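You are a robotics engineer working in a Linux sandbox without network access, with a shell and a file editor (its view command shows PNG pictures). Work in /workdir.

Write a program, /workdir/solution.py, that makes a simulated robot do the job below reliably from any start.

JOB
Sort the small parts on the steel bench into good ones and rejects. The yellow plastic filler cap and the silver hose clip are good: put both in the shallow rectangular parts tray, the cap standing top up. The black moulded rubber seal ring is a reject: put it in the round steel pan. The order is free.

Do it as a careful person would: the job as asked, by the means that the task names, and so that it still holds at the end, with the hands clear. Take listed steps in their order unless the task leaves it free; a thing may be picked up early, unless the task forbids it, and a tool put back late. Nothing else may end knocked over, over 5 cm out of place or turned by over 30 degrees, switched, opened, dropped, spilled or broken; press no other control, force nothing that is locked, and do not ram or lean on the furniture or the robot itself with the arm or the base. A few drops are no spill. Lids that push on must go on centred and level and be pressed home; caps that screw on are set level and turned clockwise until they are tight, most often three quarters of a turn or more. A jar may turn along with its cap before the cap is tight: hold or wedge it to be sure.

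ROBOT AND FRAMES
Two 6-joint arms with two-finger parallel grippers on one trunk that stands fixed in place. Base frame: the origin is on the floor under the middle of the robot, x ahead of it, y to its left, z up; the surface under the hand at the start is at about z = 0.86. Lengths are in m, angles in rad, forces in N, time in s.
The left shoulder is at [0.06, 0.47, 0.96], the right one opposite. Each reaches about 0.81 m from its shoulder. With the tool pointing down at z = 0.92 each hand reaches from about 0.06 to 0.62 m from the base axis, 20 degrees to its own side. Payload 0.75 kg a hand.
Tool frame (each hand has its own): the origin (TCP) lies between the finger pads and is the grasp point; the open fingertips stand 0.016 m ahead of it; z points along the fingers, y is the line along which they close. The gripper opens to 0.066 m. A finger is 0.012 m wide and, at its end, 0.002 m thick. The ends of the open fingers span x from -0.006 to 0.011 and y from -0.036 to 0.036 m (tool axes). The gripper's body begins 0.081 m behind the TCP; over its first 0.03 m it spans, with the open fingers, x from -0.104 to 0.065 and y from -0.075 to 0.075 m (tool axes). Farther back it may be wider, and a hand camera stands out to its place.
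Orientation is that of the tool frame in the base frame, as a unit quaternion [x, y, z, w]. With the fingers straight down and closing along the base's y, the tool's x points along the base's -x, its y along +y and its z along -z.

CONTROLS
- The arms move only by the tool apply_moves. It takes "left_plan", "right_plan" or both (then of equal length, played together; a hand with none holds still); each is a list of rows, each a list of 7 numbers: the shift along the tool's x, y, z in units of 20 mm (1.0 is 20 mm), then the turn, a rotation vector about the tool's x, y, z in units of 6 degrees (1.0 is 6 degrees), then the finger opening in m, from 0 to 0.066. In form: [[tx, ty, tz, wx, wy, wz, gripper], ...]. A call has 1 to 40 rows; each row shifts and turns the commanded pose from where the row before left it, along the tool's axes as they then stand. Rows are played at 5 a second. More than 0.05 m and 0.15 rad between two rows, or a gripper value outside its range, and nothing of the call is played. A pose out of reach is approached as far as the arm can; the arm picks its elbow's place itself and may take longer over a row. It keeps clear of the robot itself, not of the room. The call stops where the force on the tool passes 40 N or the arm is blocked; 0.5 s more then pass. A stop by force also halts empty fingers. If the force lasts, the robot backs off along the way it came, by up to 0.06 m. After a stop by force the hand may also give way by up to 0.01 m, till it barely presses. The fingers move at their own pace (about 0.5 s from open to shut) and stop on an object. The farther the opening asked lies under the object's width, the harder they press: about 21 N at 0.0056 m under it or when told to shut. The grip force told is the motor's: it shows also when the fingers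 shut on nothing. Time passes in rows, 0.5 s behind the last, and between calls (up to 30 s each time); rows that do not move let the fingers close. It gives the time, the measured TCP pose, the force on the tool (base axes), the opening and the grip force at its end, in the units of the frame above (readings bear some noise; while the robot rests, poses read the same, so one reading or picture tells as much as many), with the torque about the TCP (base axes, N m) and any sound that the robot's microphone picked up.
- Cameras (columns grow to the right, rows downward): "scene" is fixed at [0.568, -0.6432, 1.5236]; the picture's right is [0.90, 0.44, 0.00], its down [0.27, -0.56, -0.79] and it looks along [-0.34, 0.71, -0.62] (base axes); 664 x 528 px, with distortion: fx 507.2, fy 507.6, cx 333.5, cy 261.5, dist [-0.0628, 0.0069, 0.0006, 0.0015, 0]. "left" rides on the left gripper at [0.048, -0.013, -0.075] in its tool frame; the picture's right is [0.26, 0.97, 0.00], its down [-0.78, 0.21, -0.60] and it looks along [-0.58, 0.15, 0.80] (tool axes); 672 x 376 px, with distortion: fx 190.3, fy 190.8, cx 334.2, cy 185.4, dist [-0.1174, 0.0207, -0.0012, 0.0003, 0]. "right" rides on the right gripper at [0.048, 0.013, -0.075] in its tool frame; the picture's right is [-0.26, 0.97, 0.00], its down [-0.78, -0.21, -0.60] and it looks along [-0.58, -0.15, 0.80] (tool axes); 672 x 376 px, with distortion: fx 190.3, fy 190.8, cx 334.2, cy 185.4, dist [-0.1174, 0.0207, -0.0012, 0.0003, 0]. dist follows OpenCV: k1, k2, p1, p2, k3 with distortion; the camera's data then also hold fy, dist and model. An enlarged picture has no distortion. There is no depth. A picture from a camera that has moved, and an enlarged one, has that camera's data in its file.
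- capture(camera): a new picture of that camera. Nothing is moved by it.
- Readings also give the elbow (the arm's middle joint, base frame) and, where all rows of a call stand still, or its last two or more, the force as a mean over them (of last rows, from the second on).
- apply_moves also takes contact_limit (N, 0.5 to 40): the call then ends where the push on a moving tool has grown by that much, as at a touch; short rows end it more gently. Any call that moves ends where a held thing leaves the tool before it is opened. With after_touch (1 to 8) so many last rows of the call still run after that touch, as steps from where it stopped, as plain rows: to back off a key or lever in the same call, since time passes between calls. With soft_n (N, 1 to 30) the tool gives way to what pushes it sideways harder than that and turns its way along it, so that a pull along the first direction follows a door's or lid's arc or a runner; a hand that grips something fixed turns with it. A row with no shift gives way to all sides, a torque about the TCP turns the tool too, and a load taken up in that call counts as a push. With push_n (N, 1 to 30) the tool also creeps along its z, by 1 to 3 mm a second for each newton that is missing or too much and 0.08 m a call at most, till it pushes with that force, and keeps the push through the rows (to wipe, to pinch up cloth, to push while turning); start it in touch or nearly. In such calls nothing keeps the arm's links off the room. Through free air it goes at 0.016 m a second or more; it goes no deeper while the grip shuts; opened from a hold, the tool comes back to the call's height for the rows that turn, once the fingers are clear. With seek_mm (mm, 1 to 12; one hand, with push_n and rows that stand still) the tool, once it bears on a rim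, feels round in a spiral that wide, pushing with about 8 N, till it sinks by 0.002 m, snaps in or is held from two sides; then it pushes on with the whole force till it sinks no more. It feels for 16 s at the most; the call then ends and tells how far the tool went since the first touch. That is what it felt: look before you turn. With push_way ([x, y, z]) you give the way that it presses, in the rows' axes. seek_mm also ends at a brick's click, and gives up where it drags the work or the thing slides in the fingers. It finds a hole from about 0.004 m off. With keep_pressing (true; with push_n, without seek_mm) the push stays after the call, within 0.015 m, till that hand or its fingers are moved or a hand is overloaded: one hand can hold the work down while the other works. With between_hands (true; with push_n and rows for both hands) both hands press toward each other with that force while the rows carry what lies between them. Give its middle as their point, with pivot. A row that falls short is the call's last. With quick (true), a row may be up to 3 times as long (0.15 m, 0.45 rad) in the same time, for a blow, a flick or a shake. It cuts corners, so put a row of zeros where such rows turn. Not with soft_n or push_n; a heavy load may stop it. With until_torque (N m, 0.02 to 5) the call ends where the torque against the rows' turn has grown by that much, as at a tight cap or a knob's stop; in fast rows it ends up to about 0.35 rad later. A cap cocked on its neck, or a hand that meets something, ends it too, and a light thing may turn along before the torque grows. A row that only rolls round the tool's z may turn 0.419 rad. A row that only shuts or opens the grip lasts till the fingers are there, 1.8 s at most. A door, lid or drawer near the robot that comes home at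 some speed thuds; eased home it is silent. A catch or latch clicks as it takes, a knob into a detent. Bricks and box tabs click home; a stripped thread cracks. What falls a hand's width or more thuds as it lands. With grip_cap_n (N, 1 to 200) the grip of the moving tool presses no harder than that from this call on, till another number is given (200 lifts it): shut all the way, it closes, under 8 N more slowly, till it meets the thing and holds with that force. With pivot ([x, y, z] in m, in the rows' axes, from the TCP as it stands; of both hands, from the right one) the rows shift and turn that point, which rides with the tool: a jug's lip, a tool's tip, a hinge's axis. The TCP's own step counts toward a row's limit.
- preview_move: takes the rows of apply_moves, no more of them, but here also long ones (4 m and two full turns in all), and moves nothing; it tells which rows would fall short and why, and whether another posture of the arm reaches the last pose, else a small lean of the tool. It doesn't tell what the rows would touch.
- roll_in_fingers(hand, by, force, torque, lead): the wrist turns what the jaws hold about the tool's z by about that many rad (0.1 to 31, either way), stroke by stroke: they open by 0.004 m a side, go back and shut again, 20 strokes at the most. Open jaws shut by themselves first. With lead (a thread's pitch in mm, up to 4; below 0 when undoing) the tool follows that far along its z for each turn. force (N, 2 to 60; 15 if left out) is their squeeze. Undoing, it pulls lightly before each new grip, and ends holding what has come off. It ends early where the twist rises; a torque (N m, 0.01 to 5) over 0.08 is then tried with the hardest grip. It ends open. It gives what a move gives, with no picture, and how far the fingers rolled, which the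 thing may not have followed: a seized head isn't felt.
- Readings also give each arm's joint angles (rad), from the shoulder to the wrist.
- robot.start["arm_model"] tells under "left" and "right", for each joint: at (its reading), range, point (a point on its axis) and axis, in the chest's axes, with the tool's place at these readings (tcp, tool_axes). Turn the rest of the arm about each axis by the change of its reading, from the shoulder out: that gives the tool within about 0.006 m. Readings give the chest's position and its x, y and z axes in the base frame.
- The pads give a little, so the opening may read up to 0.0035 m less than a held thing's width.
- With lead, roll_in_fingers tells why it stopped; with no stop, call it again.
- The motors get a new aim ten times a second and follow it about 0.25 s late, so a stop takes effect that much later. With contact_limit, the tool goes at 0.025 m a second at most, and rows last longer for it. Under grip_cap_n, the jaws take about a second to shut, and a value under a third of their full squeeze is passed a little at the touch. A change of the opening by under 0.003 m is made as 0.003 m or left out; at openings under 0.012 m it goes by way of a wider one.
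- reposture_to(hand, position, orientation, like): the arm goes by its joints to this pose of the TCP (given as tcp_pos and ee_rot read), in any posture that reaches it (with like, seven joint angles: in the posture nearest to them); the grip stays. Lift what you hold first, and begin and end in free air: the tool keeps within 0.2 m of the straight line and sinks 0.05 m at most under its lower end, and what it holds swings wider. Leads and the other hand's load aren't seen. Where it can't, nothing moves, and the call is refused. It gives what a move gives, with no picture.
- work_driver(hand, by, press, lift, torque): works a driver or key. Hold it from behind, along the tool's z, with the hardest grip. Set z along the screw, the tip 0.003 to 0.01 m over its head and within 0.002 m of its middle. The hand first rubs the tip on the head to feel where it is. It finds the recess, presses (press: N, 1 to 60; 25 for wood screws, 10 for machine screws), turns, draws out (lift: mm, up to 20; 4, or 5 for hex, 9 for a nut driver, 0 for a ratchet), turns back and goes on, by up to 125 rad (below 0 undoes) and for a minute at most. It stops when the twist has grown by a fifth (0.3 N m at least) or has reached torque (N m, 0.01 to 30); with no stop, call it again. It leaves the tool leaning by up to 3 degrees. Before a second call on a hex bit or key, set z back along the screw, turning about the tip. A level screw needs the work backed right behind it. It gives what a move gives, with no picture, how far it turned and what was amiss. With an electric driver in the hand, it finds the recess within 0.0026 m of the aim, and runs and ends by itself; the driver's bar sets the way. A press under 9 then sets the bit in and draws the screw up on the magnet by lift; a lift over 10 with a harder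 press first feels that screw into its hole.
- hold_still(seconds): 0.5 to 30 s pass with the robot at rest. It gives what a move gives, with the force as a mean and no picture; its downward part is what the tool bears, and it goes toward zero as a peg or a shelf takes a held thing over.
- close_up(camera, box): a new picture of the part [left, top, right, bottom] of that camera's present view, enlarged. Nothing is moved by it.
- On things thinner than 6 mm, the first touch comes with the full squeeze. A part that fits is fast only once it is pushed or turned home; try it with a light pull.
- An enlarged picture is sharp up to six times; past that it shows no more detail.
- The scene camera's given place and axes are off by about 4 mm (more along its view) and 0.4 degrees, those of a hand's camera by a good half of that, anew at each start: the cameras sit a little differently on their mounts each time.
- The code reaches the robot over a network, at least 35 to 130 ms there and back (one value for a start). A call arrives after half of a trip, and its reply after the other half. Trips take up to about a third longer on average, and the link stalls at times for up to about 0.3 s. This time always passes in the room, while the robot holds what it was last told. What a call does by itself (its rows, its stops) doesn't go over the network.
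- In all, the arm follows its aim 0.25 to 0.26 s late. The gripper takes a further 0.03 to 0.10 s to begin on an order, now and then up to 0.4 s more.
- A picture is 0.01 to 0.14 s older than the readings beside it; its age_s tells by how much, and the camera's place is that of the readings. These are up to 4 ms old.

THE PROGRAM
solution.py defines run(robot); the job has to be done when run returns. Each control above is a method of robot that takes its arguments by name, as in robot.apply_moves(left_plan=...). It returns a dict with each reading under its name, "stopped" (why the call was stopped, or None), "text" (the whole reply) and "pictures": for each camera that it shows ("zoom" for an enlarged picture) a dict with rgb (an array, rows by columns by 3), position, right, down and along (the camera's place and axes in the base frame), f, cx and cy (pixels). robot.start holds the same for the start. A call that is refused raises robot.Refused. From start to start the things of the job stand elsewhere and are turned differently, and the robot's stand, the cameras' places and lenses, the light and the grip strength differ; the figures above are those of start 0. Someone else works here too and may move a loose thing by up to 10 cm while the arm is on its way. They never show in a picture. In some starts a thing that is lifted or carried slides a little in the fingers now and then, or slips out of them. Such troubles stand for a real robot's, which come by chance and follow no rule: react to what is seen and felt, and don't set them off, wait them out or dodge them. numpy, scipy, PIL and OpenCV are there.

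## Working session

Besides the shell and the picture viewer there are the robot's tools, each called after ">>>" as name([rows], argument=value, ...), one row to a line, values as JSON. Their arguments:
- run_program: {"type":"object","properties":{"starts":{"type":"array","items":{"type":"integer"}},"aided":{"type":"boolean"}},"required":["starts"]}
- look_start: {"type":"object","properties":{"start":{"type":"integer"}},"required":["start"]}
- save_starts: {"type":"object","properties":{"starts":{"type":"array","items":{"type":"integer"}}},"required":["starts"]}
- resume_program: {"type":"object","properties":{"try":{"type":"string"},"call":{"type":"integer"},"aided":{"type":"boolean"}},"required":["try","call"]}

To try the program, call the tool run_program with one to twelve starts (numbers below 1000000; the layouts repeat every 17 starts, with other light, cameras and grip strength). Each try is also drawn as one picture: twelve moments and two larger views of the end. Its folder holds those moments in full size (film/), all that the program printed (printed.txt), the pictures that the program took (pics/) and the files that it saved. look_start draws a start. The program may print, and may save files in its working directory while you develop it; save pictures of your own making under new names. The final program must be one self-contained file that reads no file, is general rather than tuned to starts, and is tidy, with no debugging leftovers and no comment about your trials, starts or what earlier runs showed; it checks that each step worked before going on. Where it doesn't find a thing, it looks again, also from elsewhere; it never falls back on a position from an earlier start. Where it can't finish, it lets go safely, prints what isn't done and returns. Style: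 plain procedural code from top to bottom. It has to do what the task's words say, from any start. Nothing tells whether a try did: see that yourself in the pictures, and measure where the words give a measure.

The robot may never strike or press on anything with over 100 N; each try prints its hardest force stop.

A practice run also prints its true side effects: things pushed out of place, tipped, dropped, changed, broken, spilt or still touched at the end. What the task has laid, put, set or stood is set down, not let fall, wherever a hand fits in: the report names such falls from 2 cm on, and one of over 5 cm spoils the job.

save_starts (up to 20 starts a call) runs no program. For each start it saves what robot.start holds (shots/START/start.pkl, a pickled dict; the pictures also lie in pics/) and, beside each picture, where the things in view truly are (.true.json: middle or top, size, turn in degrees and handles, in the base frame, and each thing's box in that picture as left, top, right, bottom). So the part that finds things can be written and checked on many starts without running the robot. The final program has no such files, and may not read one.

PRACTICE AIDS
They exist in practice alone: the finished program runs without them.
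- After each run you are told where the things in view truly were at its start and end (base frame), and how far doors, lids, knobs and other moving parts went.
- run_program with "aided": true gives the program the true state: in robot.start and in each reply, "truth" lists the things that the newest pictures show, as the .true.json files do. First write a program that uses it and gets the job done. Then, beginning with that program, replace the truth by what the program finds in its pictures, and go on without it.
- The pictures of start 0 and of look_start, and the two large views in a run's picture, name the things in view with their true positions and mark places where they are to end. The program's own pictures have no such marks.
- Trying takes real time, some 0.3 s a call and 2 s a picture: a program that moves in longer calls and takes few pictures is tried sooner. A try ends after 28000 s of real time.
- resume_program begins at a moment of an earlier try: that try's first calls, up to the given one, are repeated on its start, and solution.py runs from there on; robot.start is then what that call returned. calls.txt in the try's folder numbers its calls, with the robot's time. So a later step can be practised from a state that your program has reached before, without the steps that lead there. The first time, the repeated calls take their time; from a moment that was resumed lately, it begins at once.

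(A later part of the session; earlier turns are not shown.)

```bash
cd /workdir/dev; ls -la; cat mk.sh; wc -l p*.py; cat p1_head.py
```

```text
total 145592
drwxr-xr-x 3 agent agent      4096 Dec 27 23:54 .
drwxr-xr-x 7 agent agent      4096 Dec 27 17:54 ..
-rw-r--r-- 1 agent agent     48084 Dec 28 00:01 M.py
-rw-r--r-- 1 agent agent     37088 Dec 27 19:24 Mold.py
-rw-r--r-- 1 agent agent      4281 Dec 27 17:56 aided_tail.py
-rw-r--r-- 1 agent agent     47152 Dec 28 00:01 core.py
-rw-r--r-- 1 agent agent      3168 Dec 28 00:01 devtail.py
-rw-r--r-- 1 agent agent       654 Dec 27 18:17 dump.py
-rw-r--r-- 1 agent agent       648 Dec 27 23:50 ex.py
-rw-r--r-- 1 agent agent 148718382 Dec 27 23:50 exam.pkl
-rw-r--r-- 1 agent agent        76 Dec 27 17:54 head.py
-rw-r--r-- 1 agent agent       202 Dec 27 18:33 mk.sh
drwxr-xr-x 2 agent agent      4096 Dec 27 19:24 old1
-rw-r--r-- 1 agent agent      1578 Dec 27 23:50 ov.py
-rw-r--r-- 1 agent agent      7811 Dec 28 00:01 p1_head.py
-rw-r--r-- 1 agent agent     16939 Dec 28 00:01 p2_see.py
-rw-r--r-- 1 agent agent      8174 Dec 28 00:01 p3_plan.py
-rw-r--r-- 1 agent agent      4606 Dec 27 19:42 p4_move.py
-rw-r--r-- 1 agent agent      9622 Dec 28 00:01 p5_job.py
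-rw-r--r-- 1 agent agent      3139 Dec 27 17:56 part_move.py
-rw-r--r-- 1 agent agent      6724 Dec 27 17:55 part_plan.py
-rw-r--r-- 1 agent agent      9575 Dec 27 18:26 part_see.py
-rw-r--r-- 1 agent agent      1533 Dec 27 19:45 rep.py
-rw-r--r-- 1 agent agent       393 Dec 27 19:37 sh.py
-rw-r--r-- 1 agent agent      1144 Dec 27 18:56 t_bar.py
-rw-r--r-- 1 agent agent       733 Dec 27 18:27 t_c.py
-rw-r--r-- 1 agent agent      1218 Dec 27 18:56 t_clip.py
-rw-r--r-- 1 agent agent       722 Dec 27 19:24 t_cmp.py
-rw-r--r-- 1 agent agent       771 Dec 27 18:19 t_coarse.py
-rw-r--r-- 1 agent agent       905 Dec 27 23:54 t_ex.py
-rw-r--r-- 1 agent agent       806 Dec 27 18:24 t_geo.py
-rw-r--r-- 1 agent agent      1249 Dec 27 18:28 t_goal.py
-rw-r--r-- 1 agent agent      1136 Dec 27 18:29 t_goal2.py
-rw-r--r-- 1 agent agent      1082 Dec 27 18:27 t_hand.py
-rw-r--r-- 1 agent agent      1060 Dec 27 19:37 t_lie.py
-rw-r--r-- 1 agent agent      8214 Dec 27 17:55 t_plan.py
-rw-r--r-- 1 agent agent       731 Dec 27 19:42 t_plan2.py
-rw-r--r-- 1 agent agent       840 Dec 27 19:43 t_plan3.py
-rw-r--r-- 1 agent agent       513 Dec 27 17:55 t_plan_tail.py
-rw-r--r-- 1 agent agent      1165 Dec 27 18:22 t_zoom.py
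-rw-r--r-- 1 agent agent       909 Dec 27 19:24 truthlib.py
-rw-r--r-- 1 agent agent      2358 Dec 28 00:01 x_drop.py
-rw-r--r-- 1 agent agent       633 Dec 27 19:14 x_lean.py
-rw-r--r-- 1 agent agent      2771 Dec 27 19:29 x_odd.py
cd /workdir/dev
cat p1_head.py p2_see.py p3_plan.py p4_move.py p5_job.py > core.py
(cat core.py truthlib.py; echo 'def trace(*a,**k):pass') > M.py
cat core.py truthlib.py devtail.py $1 > ../solution.py
  185 p1_head.py
  307 p2_see.py
  168 p3_plan.py
  105 p4_move.py
  204 p5_job.py
   80 part_move.py
  161 part_plan.py
  169 part_see.py
 1379 total
"""Sorts the filler cap and the hose clip into the parts tray and the seal ring into the pan.

A thing is kept as [x, y, z, yaw, tilt] in the base frame: z is the surface under it, and a tilted part's
axis leans toward its yaw. A stance of a hand is [x, y, z, yaw, lean]. The scene camera finds the things;
the hand's own camera then takes out the arm's error.
"""
import cv2
import numpy as np
from scipy.spatial.transform import Rotation

BENCH = 0.86
WHOLE_BENCH = np.array([0.47, 0.06, BENCH]), (0.28, 0.54)
BENCH_FRONT = np.array([0.38, 0.04, BENCH]), (0.21, 0.52)
SHOULDER = {"left": np.array([0.06, 0.47, 0.96]), "right": np.array([0.06, -0.47, 0.96])}
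WRIST_TO_TCP = 0.2
ARM_REACH = 0.597
FULL_GAP = 0.066
VIEW_HEIGHT = 0.085
SEARCH_HEIGHT = 0.17
LEAST_LEAN, MOST_LEAN = np.radians([-35, 55])
ROUNDS = 18
TRIES_A_PART = 8

GOAL = {"cap": "tray", "clip": "tray", "seal": "pan"}
HALF_SIDES = {"tray": np.array([0.13, 0.08]), "sponge": np.array([0.045, 0.03])}
RADIUS = {"cap": 0.024, "clip": 0.018, "seal": 0.036, "pan": 0.076}
HEIGHT = {"cap": 0.026, "clip": 0.012, "seal": 0.010, "pan": 0.065, "tray": 0.030, "sponge": 0.032}
WALL_HEIGHT = {"cap": 0.015, "clip": 0.012, "seal": 0.010}
HELD_GAP = {"cap": (0.038, 0.052), "clip": (0.027, 0.052), "seal": (0.004, 0.017)}
FLOOR_THICKNESS = 0.003

# Level edges of each thing, the clearest first: radius or half sides, height, where it shows (1 on the side
# that faces the camera, -1 on the far side, 0 all round) and its step from inside out (1 down, -1 up, 0 either).
EDGES = {
    "pan": [(0.0755, 0.065, 0, 0), (0.072, 0.0, 1, 0), (0.069, 0.003, -1, 0)],
    "tray": [((0.1295, 0.0795), 0.030, 0, 0), ((0.13, 0.08), 0.0, 1, 0), ((0.128, 0.078), 0.003, -1, 0)],
    "sponge": [((0.044, 0.029), 0.032, -1, 1), ((0.045, 0.03), 0.024, 1, 1)],
    "cap": [(0.0234, 0.0, 1, 1), (0.0234, 0.0142, -1, 1)],
    "seal": [(0.0356, 0.010, 0, 0), (0.032, 0.010, 0, -1), (0.0237, 0.0, -1, 1), (0.0237, 0.009, 1, 1),
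             (0.0356, 0.0, 1, -1)],
    "clip": [(0.0172, 0.012, 0, 0), (0.0166, 0.012, -1, -1), (0.0177, 0.012, 1, 1), (0.0177, 0.0, 1, 0),
             (0.0167, 0.0, -1, 0)],
}
# The share of a thing's edges that has to show for it to count as found, and the share that leaves no doubt.
LEAST_PROOF = {"pan": 0.42, "tray": 0.42, "sponge": 0.5, "cap": 0.48, "seal": 0.54, "clip": 0.62}
SURE_PROOF = 0.76
SEARCH_PROOF = 0.58
# The cap's rib and the clip's screw housing: distance from the centre, height of the axis, half length.
BARS = {"cap": (0.0, 0.021, 0.018), "clip": (0.021, 0.006, 0.011)}
RIB_PROOF = 0.25
# How a part may lie after a slip, as height and tilt: leaning, on its side, on the sponge or on the pan's rim.
ODD_WAYS = [(0.0, 0.45), (0.0, 0.8), (0.0, 1.17), (0.0, np.pi / 2), (HEIGHT["sponge"], 0.0), (HEIGHT["pan"], 0.0)]


# ---------------------------------------------------------------- geometry

def heading(yaw):
    return np.array([np.cos(yaw), np.sin(yaw), 0.0])


def wrap(angle):
    return (angle + np.pi) % (2 * np.pi) - np.pi


def circle(count):
    return np.array([heading(a) for a in np.linspace(0, 2 * np.pi, count, endpoint=False)])


def unit(vectors):
    return vectors / np.linalg.norm(vectors, axis=-1, keepdims=True)


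def shifted(things, shift):
    return {name: thing + [*shift, 0, 0] for name, thing in things.items()}


def without(things, name):
    return {other: thing for other, thing in things.items() if other != name}


def lift(name, tilt):
    """How much higher the middle of a tilted part lies than that of a level one."""
    if not tilt:
        return 0.0
    half = WALL_HEIGHT[name] / 2
    return max(RADIUS[name] * np.sin(tilt) + half * abs(np.cos(tilt)), (half - HEIGHT[name]) * np.cos(tilt)) - half


def middle_and_axes(name, thing):
    middle = thing[:3] + [0, 0, WALL_HEIGHT.get(name, 0) / 2 + lift(name, thing[4])]
    return middle, Rotation.from_euler("ZY", thing[3:5]).as_matrix()


def outside_by(name, thing, points):
    """Horizontal distance of points from a thing's outline, negative inside."""
    c, s = np.cos(thing[3]), np.sin(thing[3])
    local = (np.asarray(points)[..., :2] - thing[:2]) @ np.array([[c, -s], [s, c]])
    if name in HALF_SIDES:
        return (np.abs(local) - HALF_SIDES[name]).max(-1)
    distance = np.linalg.norm(local, axis=-1) - RADIUS[name]
    if name == "clip":
        distance = np.minimum(distance, (np.abs(local - [0.023, 0]) - [0.005, 0.011]).max(-1))
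    return distance


def perched(thing):
    return thing[2] > BENCH + 0.02


def lies_in(things, name, vessel):
    if name not in things or vessel not in things or perched(things[name]):
        return False
    return outside_by(vessel, things[vessel], things[name]) < 0.008 - RADIUS[name]


def clearance(points, things):
    """The least room between each set of points and the things."""
    room = np.full(points.shape[:-2], 1.0)
    for name, thing in things.items():
        aside = outside_by(name, thing, points)
        if name in GOAL.values():
            aside = np.abs(aside + 0.002) - 0.002
        above = points[..., 2] - thing[2] - HEIGHT[name] - 2 * lift(name, thing[4])
        room = np.minimum(room, np.maximum(aside, above).min(-1))
    return room


def tool_axes(yaw, lean):
    """The tool pointing down and leaning forward, with its camera's side turned away from the heading."""
    return Rotation.from_euler("ZY", [yaw, -lean]).as_matrix() @ np.diag([-1.0, 1.0, -1.0])


def azimuth(hand, point):
    return np.arctan2(point[1] - SHOULDER[hand][1], point[0] - SHOULDER[hand][0])


def stretch(hand, tcp, axes):
    return np.linalg.norm(tcp - WRIST_TO_TCP * axes[:, 2] - SHOULDER[hand], axis=-1)


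def gripper_points(gap):
    """Points on the fingers and on the front of the gripper's body, in tool axes."""
    points = [(x, y, -0.081) for x in (-0.03, 0.04) for y in np.linspace(-0.075, 0.075, 9)]
    points += [(x, y, -0.078) for x in (-0.104, -0.07, 0.052, 0.065) for y in (-0.025, 0, 0.025)]
    for back in np.linspace(0, 0.09, 16):
        near, far = np.interp(back, [0, 0.066], [0.011, 0.034]), np.interp(back, [0, 0.066], [-0.004, -0.018])
        thickness = np.interp(back, [0, 0.046], [0.003, 0.022])
        points += [(x, side * (gap / 2 + thickness), 0.016 - back) for x in (near, far) for side in (1, -1)]
    return np.array(points)


def tcp_for(grip, place, axes):
    """Where the TCP is when the pads hold the part by its wall and the fingertips reach down to the wall's foot."""
    tip_depth = max(-axes[2] @ [x, 0, 0.016] for x in (0.0, 0.009))
    pad = axes @ [0.004, grip["shift"], 0]
    pad += axes[:, 2] * (WALL_HEIGHT[grip["name"]] / 2 - tip_depth - pad[2]) / axes[2, 2]
    return place + [-pad[0], -pad[1], tip_depth + lift(grip["name"], grip["tilt"])]


def stance_for(grip, place, yaw):
    return np.array([*tcp_for(grip, place[:3], tool_axes(yaw, grip["lean"])), yaw, grip["lean"]])


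def at_release(grip):
    """The grip after the hand has swung to take tilt out of the part."""
    return dict(grip, lean=grip["lean"] + grip["swing"], tilt=grip["tilt"] - abs(grip["swing"]))


def raised(stance, height, back=0.0):
    return stance + [*([0, 0, height] - back * heading(stance[3])), 0, 0]


def drawn_back(stance, height):
    return raised(stance, height, height * np.tan(stance[4]))


def aimed_at(hand, place, back, aside):
    """A stance within reach, at least so far back from a place and to its side, whose fingers point at it."""
    outward = azimuth(hand, place)
    for back in np.arange(back, 0.4, 0.01):
        lean = np.arctan(np.hypot(back, aside) / SEARCH_HEIGHT)
        stance = drawn_back(np.array([*place, outward + np.arctan2(aside, back), lean]), SEARCH_HEIGHT)
        if stretch(hand, stance[:3], tool_axes(*stance[3:])) < ARM_REACH - 0.01:
            break
    return stance
```

```bash
cd /workdir/dev; cat p2_see.py
```

```text
# ---------------------------------------------------------------- seeing

def project(picture, points):
    d = points - picture["position"]
    depth = np.maximum(d @ picture["along"], 0.005)
    x, y = d @ picture["right"] / depth, d @ picture["down"] / depth
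    if "dist" in picture:
        k1, k2, p1, p2, k3 = picture["dist"]
        r2 = x * x + y * y
        gain = 1 + r2 * (k1 + r2 * (k2 + r2 * k3))
        x, y = x * gain + 2 * p1 * x * y + p2 * (r2 + 2 * x * x), y * gain + p1 * (r2 + 2 * y * y) + 2 * p2 * x * y
    return np.stack([picture["f"] * x + picture["cx"], picture.get("fy", picture["f"]) * y + picture["cy"]], -1)


def pixel_size(picture, point):
    return np.linalg.norm(point - picture["position"]) / picture["f"]


def shade(picture, name, blur):
    """The picture in the one channel that shows this thing best: yellowness, greenness or brightness."""
    rgb = cv2.GaussianBlur(picture["rgb"].astype(np.float32), (0, 0), max(blur, 0.5)) + 8
    r, g, b = rgb.transpose(2, 0, 1)
    if name == "cap":
        return 2 * (np.minimum(r, 1.15 * g) - b) / rgb.max(2)
    if name == "sponge":
        return 2 * (g - np.maximum(r, b)) / rgb.max(2)
    return np.log(rgb.mean(2))


def sample(picture, image, points):
    """The image's values at a two-dimensional array of points, NaN outside the picture."""
    uv = np.clip(project(picture, points), -9, 9999).astype(np.float32)
    return cv2.remap(image, uv[..., 0], uv[..., 1], cv2.INTER_LINEAR, borderValue=np.nan)


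def edge_points(size, height):
    """Points round a circle or rectangle and their outward normals."""
    if np.isscalar(size):
        return size * circle(72) + [0, 0, height], circle(72)
    points, normals = [], []
    for k in range(4):
        out, half = size[k % 2], size[1 - k % 2] - 0.006
        for s in np.linspace(-half, half, int(half / 0.003)):
            normals.append(heading(k * np.pi / 2))
            points.append(out * normals[-1] + s * heading((k + 1) * np.pi / 2) + [0, 0, height])
    return np.array(points), np.array(normals)


def outline(picture, name, middle, axes):
    """For each edge of the thing: the points of it that the camera sees, and their tangents."""
    facing = np.copysign(1, axes[:, 2] @ (picture["position"] - middle))
    edges = []
    for size, height, side, _ in EDGES[name]:
        points, normals = (v @ axes.T for v in edge_points(size, facing * (height - WALL_HEIGHT.get(name, 0) / 2)))
        shown = side * np.sum(normals * (picture["position"] - middle - points), 1) >= 0
        edges.append((middle + points[shown], np.cross(facing * axes[:, 2], normals[shown])))
    return edges


def lies_at(name, tilt):
    """The (yaw, tilt) pairs in which the thing's edges look different at this tilt."""
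    yaws = np.arange(0, 180, 3) if name in HALF_SIDES else np.arange(0, 360, 15) if tilt else [0]
    return [(yaw, tilt) for yaw in np.radians(yaws)]


def openness(picture, middle, axes):
    """The weight of a view of a part: little where it is seen edge-on, as any straight double edge looks like that."""
    return min(abs(axes[:, 2] @ unit(picture["position"] - middle)), 0.6) + 0.02


def edge_scores(picture, name, lies, centre, counts, cell):
    """For each lie: how well the thing's edges match at each cell of a level grid, and the weight of this view."""
    camera, tilt = picture["position"], lies[0][1]
    pad = int((3 if tilt else 1.25) * np.max(EDGES[name][0][0]) / cell) + 2
    xs, ys = [c + cell * np.arange(-count - pad, count + pad + 1) for c, count in zip(centre, counts)]
    image = shade(picture, name, 0.5 * cell / pixel_size(picture, centre))
    levels = [centre[2] + height + lift(name, tilt) for _, height, _, _ in EDGES[name]]
    fields = []
    for level in levels:
        grid = np.stack(np.broadcast_arrays(xs[None], ys[:, None], level), -1)
        gy, gx = np.nan_to_num(np.gradient(sample(picture, image, grid)))
        field = cv2.GaussianBlur(np.dstack([gy * gy - gx * gx, -2 * gx * gy, gx * gx + gy * gy]), (0, 0), 1.0)
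        fields.append([field[..., k] / (field[..., 2] + 0.025 ** 2) for k in (0, 1)])
    for lie in lies:
        middle, axes = middle_and_axes(name, np.array([*centre, *lie]))
        score = np.zeros((2 * counts[1] + 1, 2 * counts[0] + 1), np.float32)
        for field, level, (points, tangents) in zip(fields, levels, outline(picture, name, middle, axes)):
            here, ahead = (camera + (p - camera) * (level - camera[2]) / (p[:, 2:] - camera[2]) - centre
                           for p in (points, points + 0.0001 * tangents))
            cells = np.clip(np.round(here[:, :2] / cell).astype(int) + pad, 0, 2 * pad)
            for (col, row), angle in zip(cells, 2 * np.arctan2(*(ahead - here).T[1::-1])):
                window = slice(row, row + score.shape[0]), slice(col, col + score.shape[1])
                cv2.scaleAdd(field[0][window], np.cos(angle), score, score)
                cv2.scaleAdd(field[1][window], np.sin(angle), score, score)
        yield score, openness(picture, middle, axes)


def candidates(pictures, name, lies, centre, half, count, apart):
    """[x, y, z, yaw, tilt, score] where the thing matches best in a window; several views may differ a little."""
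    finest, slack = (0.0006, 1) if len(pictures) == 1 else (0.0012, 13)
    cell = max(np.max(EDGES[name][0][0]) / 45, 0.5 * pixel_size(pictures[0], centre), finest)
    counts = [int(h / cell) for h in half]
    xs, ys = [c + cell * np.arange(-count, count + 1) for c, count in zip(centre, counts)]
    best, best_lie = np.full((len(ys), len(xs)), -np.inf), np.zeros((len(ys), len(xs), 2))
    for lie, *views in zip(lies, *(edge_scores(picture, name, lies, centre, counts, cell) for picture in pictures)):
        score = sum(weight * cv2.dilate(one, np.ones((slack, slack), np.uint8)) for one, weight in views)
        score /= max(sum(weight for _, weight in views), 0.3 * len(views))
        best_lie[score > best] = lie
        best = np.maximum(best, score)
    found = []
    for _ in range(count):
        row, col = np.unravel_index(best.argmax(), best.shape)
        found.append(np.array([xs[col], ys[row], centre[2], *best_lie[row, col], best[row, col]]))
        best[np.hypot(xs[None] - xs[col], ys[:, None] - ys[row]) < apart] = -np.inf
    return found


def edge_strength(picture, image, points, normals, offsets, width, sign):
    """For each point and each offset along its normal: how strong an edge or bright line crosses there."""
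    def at(distance):
        return sample(picture, image, points[:, None] + normals[:, None] * (offsets + distance)[None, :, None])
    step = at(-width) - at(width)
    if sign:
        return np.nan_to_num(sign * step)
    return np.nan_to_num(np.maximum(np.abs(step), 2 * (at(0) - np.maximum(at(2 * width), at(-2 * width)))))


def thing_from(name, middle, axes):
    """A thing's entry; a slant within the hand camera's own error counts as level."""
    up = axes[:, 2] * (1 if name == "cap" else np.copysign(1, axes[2, 2]))
    if abs(up[2]) > np.cos(0.25) or name not in GOAL:
        yaw, tilt = np.arctan2(axes[1, 0], axes[0, 0]), 0.0 if up[2] > 0 else np.pi
    else:
        yaw, tilt = np.arctan2(up[1], up[0]), np.arccos(up[2])
    return np.array([*middle[:2], middle[2] - WALL_HEIGHT.get(name, 0) / 2 - lift(name, tilt), yaw, tilt])


def fit(picture, name, guess, loose):
    """Draws the thing's edges onto those in the picture; if loose, its height and tilt may change too."""
    middle, axes = middle_and_axes(name, guess)
    pixel = pixel_size(picture, middle)
    width = max(0.0006, 0.9 * pixel)
    image = shade(picture, name, 0.5 * width / pixel)
    play = 0.15 if guess[4] else 0.06
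    stiffness = np.diag(np.array([0.01, 0.01, *([0.008, play, play] if loose else [1e-5] * 3), 0.1]) ** -2)
    total = np.zeros(6)
    for span in (4, 4, 3, 3, 2, 2, 1.5, 1.5):
        offsets = np.linspace(-span, span, 25) * width
        rows, misses, weights, proofs = [], [], [], []
        for (points, along), (*_, sign) in zip(outline(picture, name, middle, axes), EDGES[name]):
            if not len(points):
                continue
            across = unit(np.cross(along, picture["position"] - points))
            strength = edge_strength(picture, image, points, across, offsets, width, sign)
            peak = strength.argmax(1)
            seen = points + across * offsets[peak, None]
            rows.append(np.hstack([across, np.cross(points - middle, across)]))
            misses.append(offsets[peak])
            weights.append(np.clip(strength.max(1) / 0.12, 0, 1) * (peak > 0) * (peak < len(offsets) - 1))
            lengthwise = np.abs(edge_strength(picture, image, seen, along, np.zeros(1), width, 1)[:, 0])
            proofs.append(np.clip((strength.max(1) - 1.5 * lengthwise) / (0.2 if sign else 0.08), 0, 1) * (weights[-1] > 0))
        rows, misses, weights = np.vstack(rows), np.concatenate(misses), np.concatenate(weights)
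        change = np.zeros(6)
        for _ in range(4):
            trust = weights / (1 + ((misses - rows @ change) / (0.3 * span * width)) ** 2) / (2 * width) ** 2
            change = np.linalg.solve(rows.T @ (rows * trust[:, None]) + stiffness, rows.T @ (trust * misses) - stiffness @ total)
        total += change
        middle += change[:3]
        axes = Rotation.from_rotvec(change[3:]).as_matrix() @ axes
    return dict(thing=thing_from(name, middle, axes), middle=middle, axes=axes, picture=picture,
                weight=openness(picture, middle, axes),
                proof=(proofs[0].mean() + np.concatenate(proofs).mean()) / 2)


def best_fit(picture, name, lies, centre, half, loose):
    levels = np.linspace(-0.012, 0.012, 7) if loose else [0.0]
    apart = np.max(EDGES[name][0][0]) / 8
    guesses = [guess for level in levels
               for guess in candidates([picture], name, lies, centre + [0, 0, level], (half, half), 4, apart)]
    guesses.sort(key=lambda guess: -guess[5])
    return max((fit(picture, name, guess, loose) for guess in guesses[:4]), key=lambda match: match["proof"])


def bar_turn(name, match):
    """The turn about the part's axis at which its six-sided bar shows on the camera's side, and how clearly."""
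    distance, height, half = BARS[name]
    picture, middle, axes = match["picture"], match["middle"], match["axes"]
    up = np.copysign(1, axes[:, 2] @ (picture["position"] - middle)) * axes[:, 2]
    width = max(0.0005, 0.9 * pixel_size(picture, middle))
    image = shade(picture, None, 0.5 * width / pixel_size(picture, middle))
    corners = np.radians([0, 60, 120] if distance else [0, 60, 120, 180])
    turns = np.radians(np.arange(0, 360, 3))
    scores = []
    for turn in turns:
        out, along = axes @ heading(turn), axes @ heading(turn + np.pi / 2)
        line = middle + out * distance + up * (height - WALL_HEIGHT[name] / 2) + np.linspace(-0.85, 0.85, 12)[:, None] * half * along
        points = np.vstack([line + 0.0053 * (np.cos(c) * out + np.sin(c) * up) for c in corners])
        across = unit(np.cross(along, picture["position"] - points))
        step = edge_strength(picture, image, points, across, np.linspace(-1.5, 1.5, 7) * width, width, 1)
        scores.append(np.abs(np.clip(step / 0.12, -1, 1).reshape(len(corners), 12, -1).mean(1)).max(1).mean())
    scores = (np.roll(scores, 1) + scores + np.roll(scores, -1)) / 3
    return turns[scores.argmax()], scores.max()


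def rib_along_axis(matches):
    """Whether the cap's rib is on the side that the fitted axis points to.

    Seen from the side, the rib sticks out of the body's outline; seen from the front, its edges show on the face.
    """
    facings = [match["axes"][:, 2] @ unit(match["picture"]["position"] - match["middle"]) for match in matches]
    if np.abs(facings).min() > 0.45 or abs(matches[0]["axes"][2, 2]) > 0.8:
        front = np.abs(facings).argmax()
        return (bar_turn("cap", matches[front])[1] > RIB_PROOF) == (facings[front] > 0)
    _, height, half = BARS["cap"]
    disc = np.linspace(0.1, 1, 8)[:, None, None] * half * circle(36) + [0, 0, height - WALL_HEIGHT["cap"] / 2]
    yellow = [[np.nanmean(sample(match["picture"], shade(match["picture"], "cap", 1), match["middle"] + side * disc @ match["axes"].T))
               for side in (1, -1)] for match in matches]
    trace("rib", yellow=str(np.round(np.array(yellow)@[1,-1],2)), facings=str(np.round(facings,2)))
    return np.subtract(*yellow[np.abs(facings).argmin()]) > 0


def read_off(name, matches):
    """The thing as these views of it show it, with the side of the cap's rib and the way of the clip's housing."""
    best = max(matches, key=lambda match: match["proof"] * match["weight"])
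    middle = np.average([match["middle"] for match in matches], 0, [match["proof"] ** 2 + 1e-6 for match in matches])
    axes = best["axes"]
    if name == "cap" and not rib_along_axis(matches):
        axes = axes @ np.diag([1, -1, -1])
    if name == "clip":
        axes = axes @ Rotation.from_euler("z", bar_turn(name, best)[0]).as_matrix()
    return thing_from(name, middle, axes)


def capture(robot, camera):
    return robot.capture(camera=camera)["pictures"][camera]


def enlarge(robot, camera, overview, name, centre, margin):
    """A close-up of the thing's surroundings, or the overview itself where these lie outside it."""
    ring = centre + (np.linalg.norm(EDGES[name][0][0]) + margin) * circle(12)
    uv = project(overview, np.vstack([ring, ring + [0, 0, HEIGHT[name]]]))
    corner = np.array(overview["rgb"].shape[1::-1]) - 1
    first, last = np.clip(uv.min(0), 0, corner), np.clip(uv.max(0), 0, corner)
    if (last - first).min() < 16:
        return overview
    return robot.close_up(camera=camera, box=[int(v) for v in (*first, *last)])["pictures"]["zoom"]


def find(robot, overview, name, centre, half, known):
    """Tries the likeliest places of a window in close-ups of the scene; gives the best match, or None."""
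    best, lies = None, lies_at(name, 0.0)
    margin = np.max(EDGES[name][0][0]) / 4 + 0.006
    for guess in candidates([overview], name, lies, centre, half, 5 if name == "clip" else 2, margin + 0.01):
        if on_other_part(name, guess, known):
            continue
        picture = enlarge(robot, "scene", overview, name, guess[:3], margin + 0.012)
        match = best_fit(picture, name, lies, guess[:3], margin, False)
        trace("cand", camera="scene", name=name, guess=guess, match=match)
        if match["proof"] > (best["proof"] if best else LEAST_PROOF[name]):
            best = match
        if match["proof"] > SURE_PROOF:
            break
    return best


def on_other_part(name, place, known):
    return any(outside_by(other, known[other], place) < 0 for other in known if other in GOAL and other != name)


def examine(pictures, name, centre, half):
    """The thing, lying in whatever way and on whatever height fits these views best, and the proof of it."""
    ways = [(0.0, 0.0)] + (ODD_WAYS if name in GOAL else [])
    options = [[best_fit(picture, name, [guess[3:5]], guess[:3], 0.016, True) for picture in pictures]
               for height, tilt in ways
               for guess in candidates(pictures, name, lies_at(name, tilt), centre + [0, 0, height], (half, half), 2, 0.025)]
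    proofs = [sum(match["proof"] * match["weight"] for match in matches) / max(sum(match["weight"] for match in matches), 0.9)
              for matches in options]
    trace("examine", name=name, centre=centre, options=options, proofs=proofs)
    return read_off(name, options[np.argmax(proofs)]), max(proofs)


def new_place(robot, vessel, thing):
    """Where the vessel stands if the scene camera shows it better elsewhere than where it stood, else None."""
    overview = capture(robot, "scene")
    old = fit(overview, vessel, thing, False)
    guesses = candidates([overview], vessel, lies_at(vessel, 0.0), thing[:3], (0.12, 0.12), 6, 0.015)
    new = max((fit(overview, vessel, guess, False) for guess in guesses), key=lambda match: match["proof"])
    trace("look", camera="scene", name=vessel, guess=thing, match=old)
    trace("look", camera="scene", name=vessel, guess=thing, match=new)
    if new["proof"] > max(old["proof"] + 0.1, 0.35):
        return new["thing"]
    return None


def look(robot, hand, name, expected, half):
    """The thing as the hand's camera shows it, or None unless it lies about where and how it is expected."""
    picture = capture(robot, hand)
    if name in GOAL:
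        picture = enlarge(robot, hand, picture, name, expected[:3], half + lift(name, expected[4]))
    match = best_fit(picture, name, [expected[3:5]], expected[:3], half, True)
    trace("look", camera=hand, name=name, guess=expected, match=match)
    thing = match["thing"] if expected[4] else read_off(name, [match])
    if match["proof"] > LEAST_PROOF[name] * (0.8 if expected[4] else 1) and abs(thing[4] - expected[4]) < 0.35:
        return thing
    return None
```

```bash
cd /workdir/dev; cat p3_plan.py p4_move.py
```

```text
# ---------------------------------------------------------------- planning

def grips(name, part, yaw):
    """The ways to hold a part at this yaw: shift of its centre along the tool's y, gripped width, cost."""
    if name == "seal":
        return [(0.030, 0.012, 0.0), (-0.030, 0.012, 0.0)]
    if name == "cap" or part[4]:
        return [(0.0, 0.046, 0.0)]
    across = np.sin(part[3] - yaw)
    if abs(across) < 0.5:
        return [(0.0, 0.035, 2 * across ** 2)]
    if abs(across) > 0.97:
        return [(-0.005 * np.sign(across), 0.046, 0.7)]
    return []


def righting(name, part, yaw, lean):
    """The change of lean that leaves a tilted part nearly level, else on its side, else as it is, and its cost."""
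    tilt = part[4]
    if not tilt:
        return 0.0, 0.0
    way = np.copysign(1, -lean if tilt == np.pi else np.cos(yaw - part[3]))
    edge_on = 8 * max(1 - abs(np.cos(tilt + way * (lean + 0.3))) / 0.3, 0)
    slant = edge_on + (12 * (tilt + way * lean) ** 2 if name == "seal" else 0.0)
    for left, cost in ((0.2, 0), (0.5, 1), (0.8, 4), (1.58, 15)):
        if left < tilt and LEAST_LEAN <= lean + way * (tilt - left) <= MOST_LEAN:
            return way * (tilt - left), cost + slant
    return 0.0, 40 + slant


def crowding(room, wanted):
    return 3 * np.clip(1 - room / wanted, 0, None) ** 2 + 1e4 * np.clip(0.002 - room, 0, None)


def strain(hand, tcp, axes, rise):
    reach = stretch(hand, tcp + [0, 0, rise], axes)
    return np.where(reach < ARM_REACH, np.clip((reach - 0.55) / 0.035, 0, None) ** 2, np.inf)


def best_grips(name, things, hand, lean, failed):
    """For this hand and lean, the best yaw for each way to hold the part; a tilted one goes by its level diameter."""
    part, others = things[name], without(things, name)
    turns = np.radians(np.arange(-100, 101, 10))
    if 0 < part[4] < np.pi:
        turns = wrap(part[3] - azimuth(hand, part) + np.array([0, np.pi]))
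    best = {}
    for turn in turns[np.abs(turns) < 2]:
        yaw = azimuth(hand, part) + turn
        axes = tool_axes(yaw, lean)
        swing, swing_cost = righting(name, part, yaw, lean)
        for shift, width, cost in grips(name, part, yaw):
            gap = min(width + 0.021, FULL_GAP)
            grip = dict(name=name, hand=hand, yaw=yaw, lean=lean, tilt=part[4], swing=swing, shift=shift, width=width, gap=gap)
            tcp = tcp_for(grip, part[:3], axes)
            room = clearance(tcp + gripper_points(gap) @ axes.T, others)
            cost += swing_cost + 4 * lean ** 2 + 0.25 * turn ** 2 + crowding(room, 0.02) + strain(hand, tcp, axes, 0.06)
            cost += sum(old["name"] == name and old["hand"] == hand and abs(old["yaw"] - yaw) < 0.4 for old in failed)
            if cost < best.get(shift, {"cost": np.inf})["cost"]:
                best[shift] = dict(grip, cost=cost)
    return list(best.values())


def bench_spots(things):
    """Places that are surely on the bench, as they lie between the things that stand on it."""
    places = [np.array([*thing[:2], BENCH]) for thing in things.values()]
    return np.vstack([np.linspace(a, b, 9) for k, a in enumerate(places) for b in places[:k + 1]])


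def spots_in(goal, things, bench):
    """The places on the bench, or a grid of places on the floor of the tray or pan."""
    if goal == "bench":
        return bench
    centre, yaw = things[goal][:3] + [0, 0, FLOOR_THICKNESS], things[goal][3]
    half = HALF_SIDES[goal] - 0.04 if goal in HALF_SIDES else (0.02, 0.02)
    along, across = np.meshgrid(*[np.arange(-h, h + 0.001, 0.01) for h in half])
    return centre + along.reshape(-1, 1) * heading(yaw) + across.reshape(-1, 1) * heading(yaw + np.pi / 2)


def place_costs(grip, goal, things, bench):
    """For each spot of the goal: the cost of setting the part down there from this grip, and the best yaw."""
    name, hand, held = grip["name"], grip["hand"], at_release(grip)
    spots, others = spots_in(goal, things, bench), without(things, name)
    part_room = clearance(spots[:, None] + circle(16) * (0.028 if name == "clip" else RADIUS[name]), others)
    shape = gripper_points(grip["width"] + 0.012)
    costs, yaws = np.full(len(spots), np.inf), np.zeros(len(spots))
    for turn in np.radians(np.arange(-90, 91, 15)):
        yaw = azimuth(hand, spots.mean(0)) + turn
        axes = tool_axes(yaw, held["lean"])
        tcps = tcp_for(held, spots, axes)
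        cost = 0.25 * turn ** 2 + strain(hand, tcps, axes, 0.02)
        able = np.isfinite(cost)
        room = np.minimum(part_room[able], clearance(tcps[able, None] + shape @ axes.T, others))
        cost[able] += crowding(room - 0.006, 0.022)
        yaws[cost < costs] = yaw
        costs = np.minimum(costs, cost)
    if goal == "bench":
        costs += crowding(part_room, 0.07) + (0 if grip["tilt"] else 300 * spots[:, 1] ** 2)
        for vessel in set(GOAL.values()) & set(things):
            costs[outside_by(vessel, things[vessel], spots) < 0] = np.inf
    return costs, yaws


def plan(name, goal, things, bench, bias, failed, leave_room):
    """The cheapest grip that both takes the part and sets it down in the goal, or None."""
    views = {hand: shifted(things, bias[hand]) for hand in SHOULDER}
    leans = np.linspace(LEAST_LEAN, MOST_LEAN, 19) if things[name][4] else np.radians(np.arange(0, 46, 5))
    options = [grip for hand in SHOULDER for lean in leans for grip in best_grips(name, views[hand], hand, lean, failed)]
    if not options:
        return None
    costs = np.array([grip["cost"] + place_costs(grip, goal, views[grip["hand"]], bench)[0] for grip in options])
    reserve = 0.0
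    if leave_room:
        spots = spots_in(goal, things, bench)
        apart = np.linalg.norm(spots[:, None] - spots, axis=-1) > 0.075
        reserve = np.minimum(np.where(apart, costs.min(0), np.inf).min(1), 100)
    option, spot = np.unravel_index((costs + reserve).argmin(), costs.shape)
    if np.isinf(costs[option, spot]):
        return None
    return dict(options[option], goal=goal, bench=bench, reserve=reserve, total=costs[option, spot])


def setbacks(name, failed):
    return sum(job["name"] == name for job in failed)


def next_job(todo, things, bench, bias, failed):
    """The plan for the easiest part; one that is tilted, or that no hand can bring all the way, goes by the bench."""
    jobs = []
    for name in todo:
        if name not in things or GOAL[name] not in things or setbacks(name, failed) >= TRIES_A_PART:
            continue
        shared = sum(GOAL[other] == GOAL[name] for other in todo) > 1
        job = None if things[name][4] else plan(name, GOAL[name], things, bench, bias, failed, shared)
        if job is None or job["total"] > 60:
            relay = plan(name, "bench", things, bench, bias, failed, False)
            if relay and (job is None or relay["total"] + 60 < job["total"]):
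                job = relay
        if job:
            jobs.append(job)
    return min(jobs, key=lambda job: (setbacks(job["name"], failed) // 3, not job["tilt"], job["total"]), default=None)


def best_place(job, things):
    """The spot in the goal and the hand's stance there, or None where it is out of reach."""
    costs, yaws = place_costs(job, job["goal"], things, job["bench"])
    index = (costs + job["reserve"]).argmin()
    if np.isinf(costs[index]):
        return None
    spot = spots_in(job["goal"], things, job["bench"])[index]
    return spot, stance_for(at_release(job), spot, yaws[index])


def carry_height(job, start, end, things):
    """How far above the two stances the part and the gripper pass clear of everything between them."""
    ring = circle(12) * (RADIUS[job["name"]] + 0.03)
    widest = dict(job, tilt=min(job["tilt"], np.pi / 2))
    points = []
    for stance in np.linspace(start, end, 40):
        axes = tool_axes(*stance[3:])
        foot = stance[:3] - tcp_for(widest, np.zeros(3), axes)
        points += [foot + ring, stance[:3] + gripper_points(job["width"]) @ axes.T]
    points, others = np.vstack(points), without(things, job["name"])
    for height in np.arange(0.03, 0.13, 0.005):
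        if clearance(points + [0, 0, height], others) > 0.024:
            break
    return height


# ---------------------------------------------------------------- moving

def pose_of(now, hand):
    return np.array(now[hand + "_tcp_pos"]), Rotation.from_quat(now[hand + "_ee_rot"]).as_matrix()


def stance_of(now, hand):
    tcp, axes = pose_of(now, hand)
    outward = azimuth(hand, tcp)
    yaw = outward + wrap(np.arctan2(-axes[0, 1], axes[1, 1]) - outward)
    return np.array([*tcp, yaw, np.arctan2(axes[:, 2] @ heading(yaw), -axes[2, 2])])


def gap_of(now, hand):
    return float(np.clip(now[hand + "_finger_gap"], 0, FULL_GAP))


def within_reach(hand, stance):
    """The stance, drawn toward the shoulder as far as the arm needs."""
    stance, axes = np.array(stance, float), tool_axes(*stance[3:])
    back = heading(azimuth(hand, stance[:3] - WRIST_TO_TCP * axes[:, 2]))
    for _ in range(150):
        if stretch(hand, stance[:3], axes) < ARM_REACH:
            break
        stance[:3] -= 0.002 * back
    return stance


def go(robot, now, hand, stance, gap, step):
    """Plays the way from where the hand is read to be to the stance; false if the robot stopped it."""
    here, axes = pose_of(now, hand)
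    start = stance_of(now, hand)
    count = int(np.ceil(max(np.linalg.norm(stance[:3] - here) / step, np.linalg.norm(stance[3:] - start[3:]) / 0.1, 1)))
    rows = []
    for between in np.linspace(start, stance, count + 1)[1:]:
        there, next_axes = within_reach(hand, between)[:3], tool_axes(*between[3:])
        shift, turn = axes.T @ (there - here), Rotation.from_matrix(axes.T @ next_axes).as_rotvec()
        pieces = int(max(np.linalg.norm(shift) / 0.048, np.linalg.norm(turn) / 0.145)) + 1
        rows += [[*(shift / pieces / 0.02).tolist(), *(np.degrees(turn) / pieces / 6).tolist(), float(gap)]] * pieces
        here, axes = there, next_axes
    for first in range(0, len(rows), 40):
        now.update(robot.apply_moves(**{hand + "_plan": rows[first:first + 40]}))
        if now["stopped"]:
            return False
    return True


def move(robot, now, hand, stance, gap, tolerance=0.012, step=0.025):
    """Goes to the stance and makes up for what the soft joints fall short; true if the hand got there."""
    stance = within_reach(hand, stance)
    stops = 0
    for _ in range(5):
        stops += not go(robot, now, hand, stance, gap, step)
        off = stance_of(now, hand) - stance
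        miss = np.linalg.norm(off[:3]) + 0.05 * np.linalg.norm(off[3:])
        if miss < tolerance or stops > 2:
            break
    return miss < tolerance + 0.01


def set_gap(robot, now, hand, gap):
    now.update(robot.apply_moves(**{hand + "_plan": [[0, 0, 0, 0, 0, 0, float(min(gap, FULL_GAP))]] * 3}))


def rise(robot, now, hand, level, gap):
    """Lifts the hand straight up to the level, slowly at first."""
    stance = stance_of(now, hand)
    for height, step in ((min(0.04, level - stance[2]), 0.012), (level - stance[2], 0.025)):
        if stance_of(now, hand)[2] < stance[2] + height - 0.006:
            move(robot, now, hand, raised(stance, height), gap, step=step)


def lower(robot, now, hand, stance, gap, to_touch=True):
    """Lowers the hand till it no longer follows, or else along its fingers to the stance; gives its height over that."""
    lag = 0.0
    for _ in range(36):
        here = stance_of(now, hand)
        step = 0.003 if lag else np.clip(0.6 * (here[2] - stance[2] - 0.002), 0.003, 0.015)
        line = (raised if to_touch else drawn_back)(stance, here[2] - step - stance[2])
        aim = here + 0.7 * (within_reach(hand, line) - here)
        aim[2] = here[2] - step
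        stopped = not go(robot, now, hand, aim, gap, 0.008)
        above = stance_of(now, hand)[2] - stance[2]
        sunk = here[2] - stance[2] - above
        pressing = now[hand + "_wrist_force"][2] > 16
        if stopped and (lag or gap_of(now, hand) < 0.003):
            break
        lag = lag + step - sunk if sunk < 0.3 * step and not stopped else 0.0
        if lag > (0.0045 if above < 0.006 or pressing else 0.026):
            go(robot, now, hand, raised(stance_of(now, hand), 0.8 * lag), gap, 0.008)
            break
        if above < (-0.025 if to_touch else 0.001):
            break
    return above


def park(robot, now, hand):
    """Takes the empty hand up and to its own side, out of the scene camera's view of the bench."""
    side = np.sign(SHOULDER[hand][1])
    stance = np.array([0.26, 0.53 * side, 1.12, 0.3 * side, 0.0])
    if np.linalg.norm(stance_of(now, hand)[:3] - stance[:3]) > 0.04:
        rise(robot, now, hand, 0.975, gap_of(now, hand))
        move(robot, now, hand, stance, FULL_GAP, 0.03, 0.035)
```

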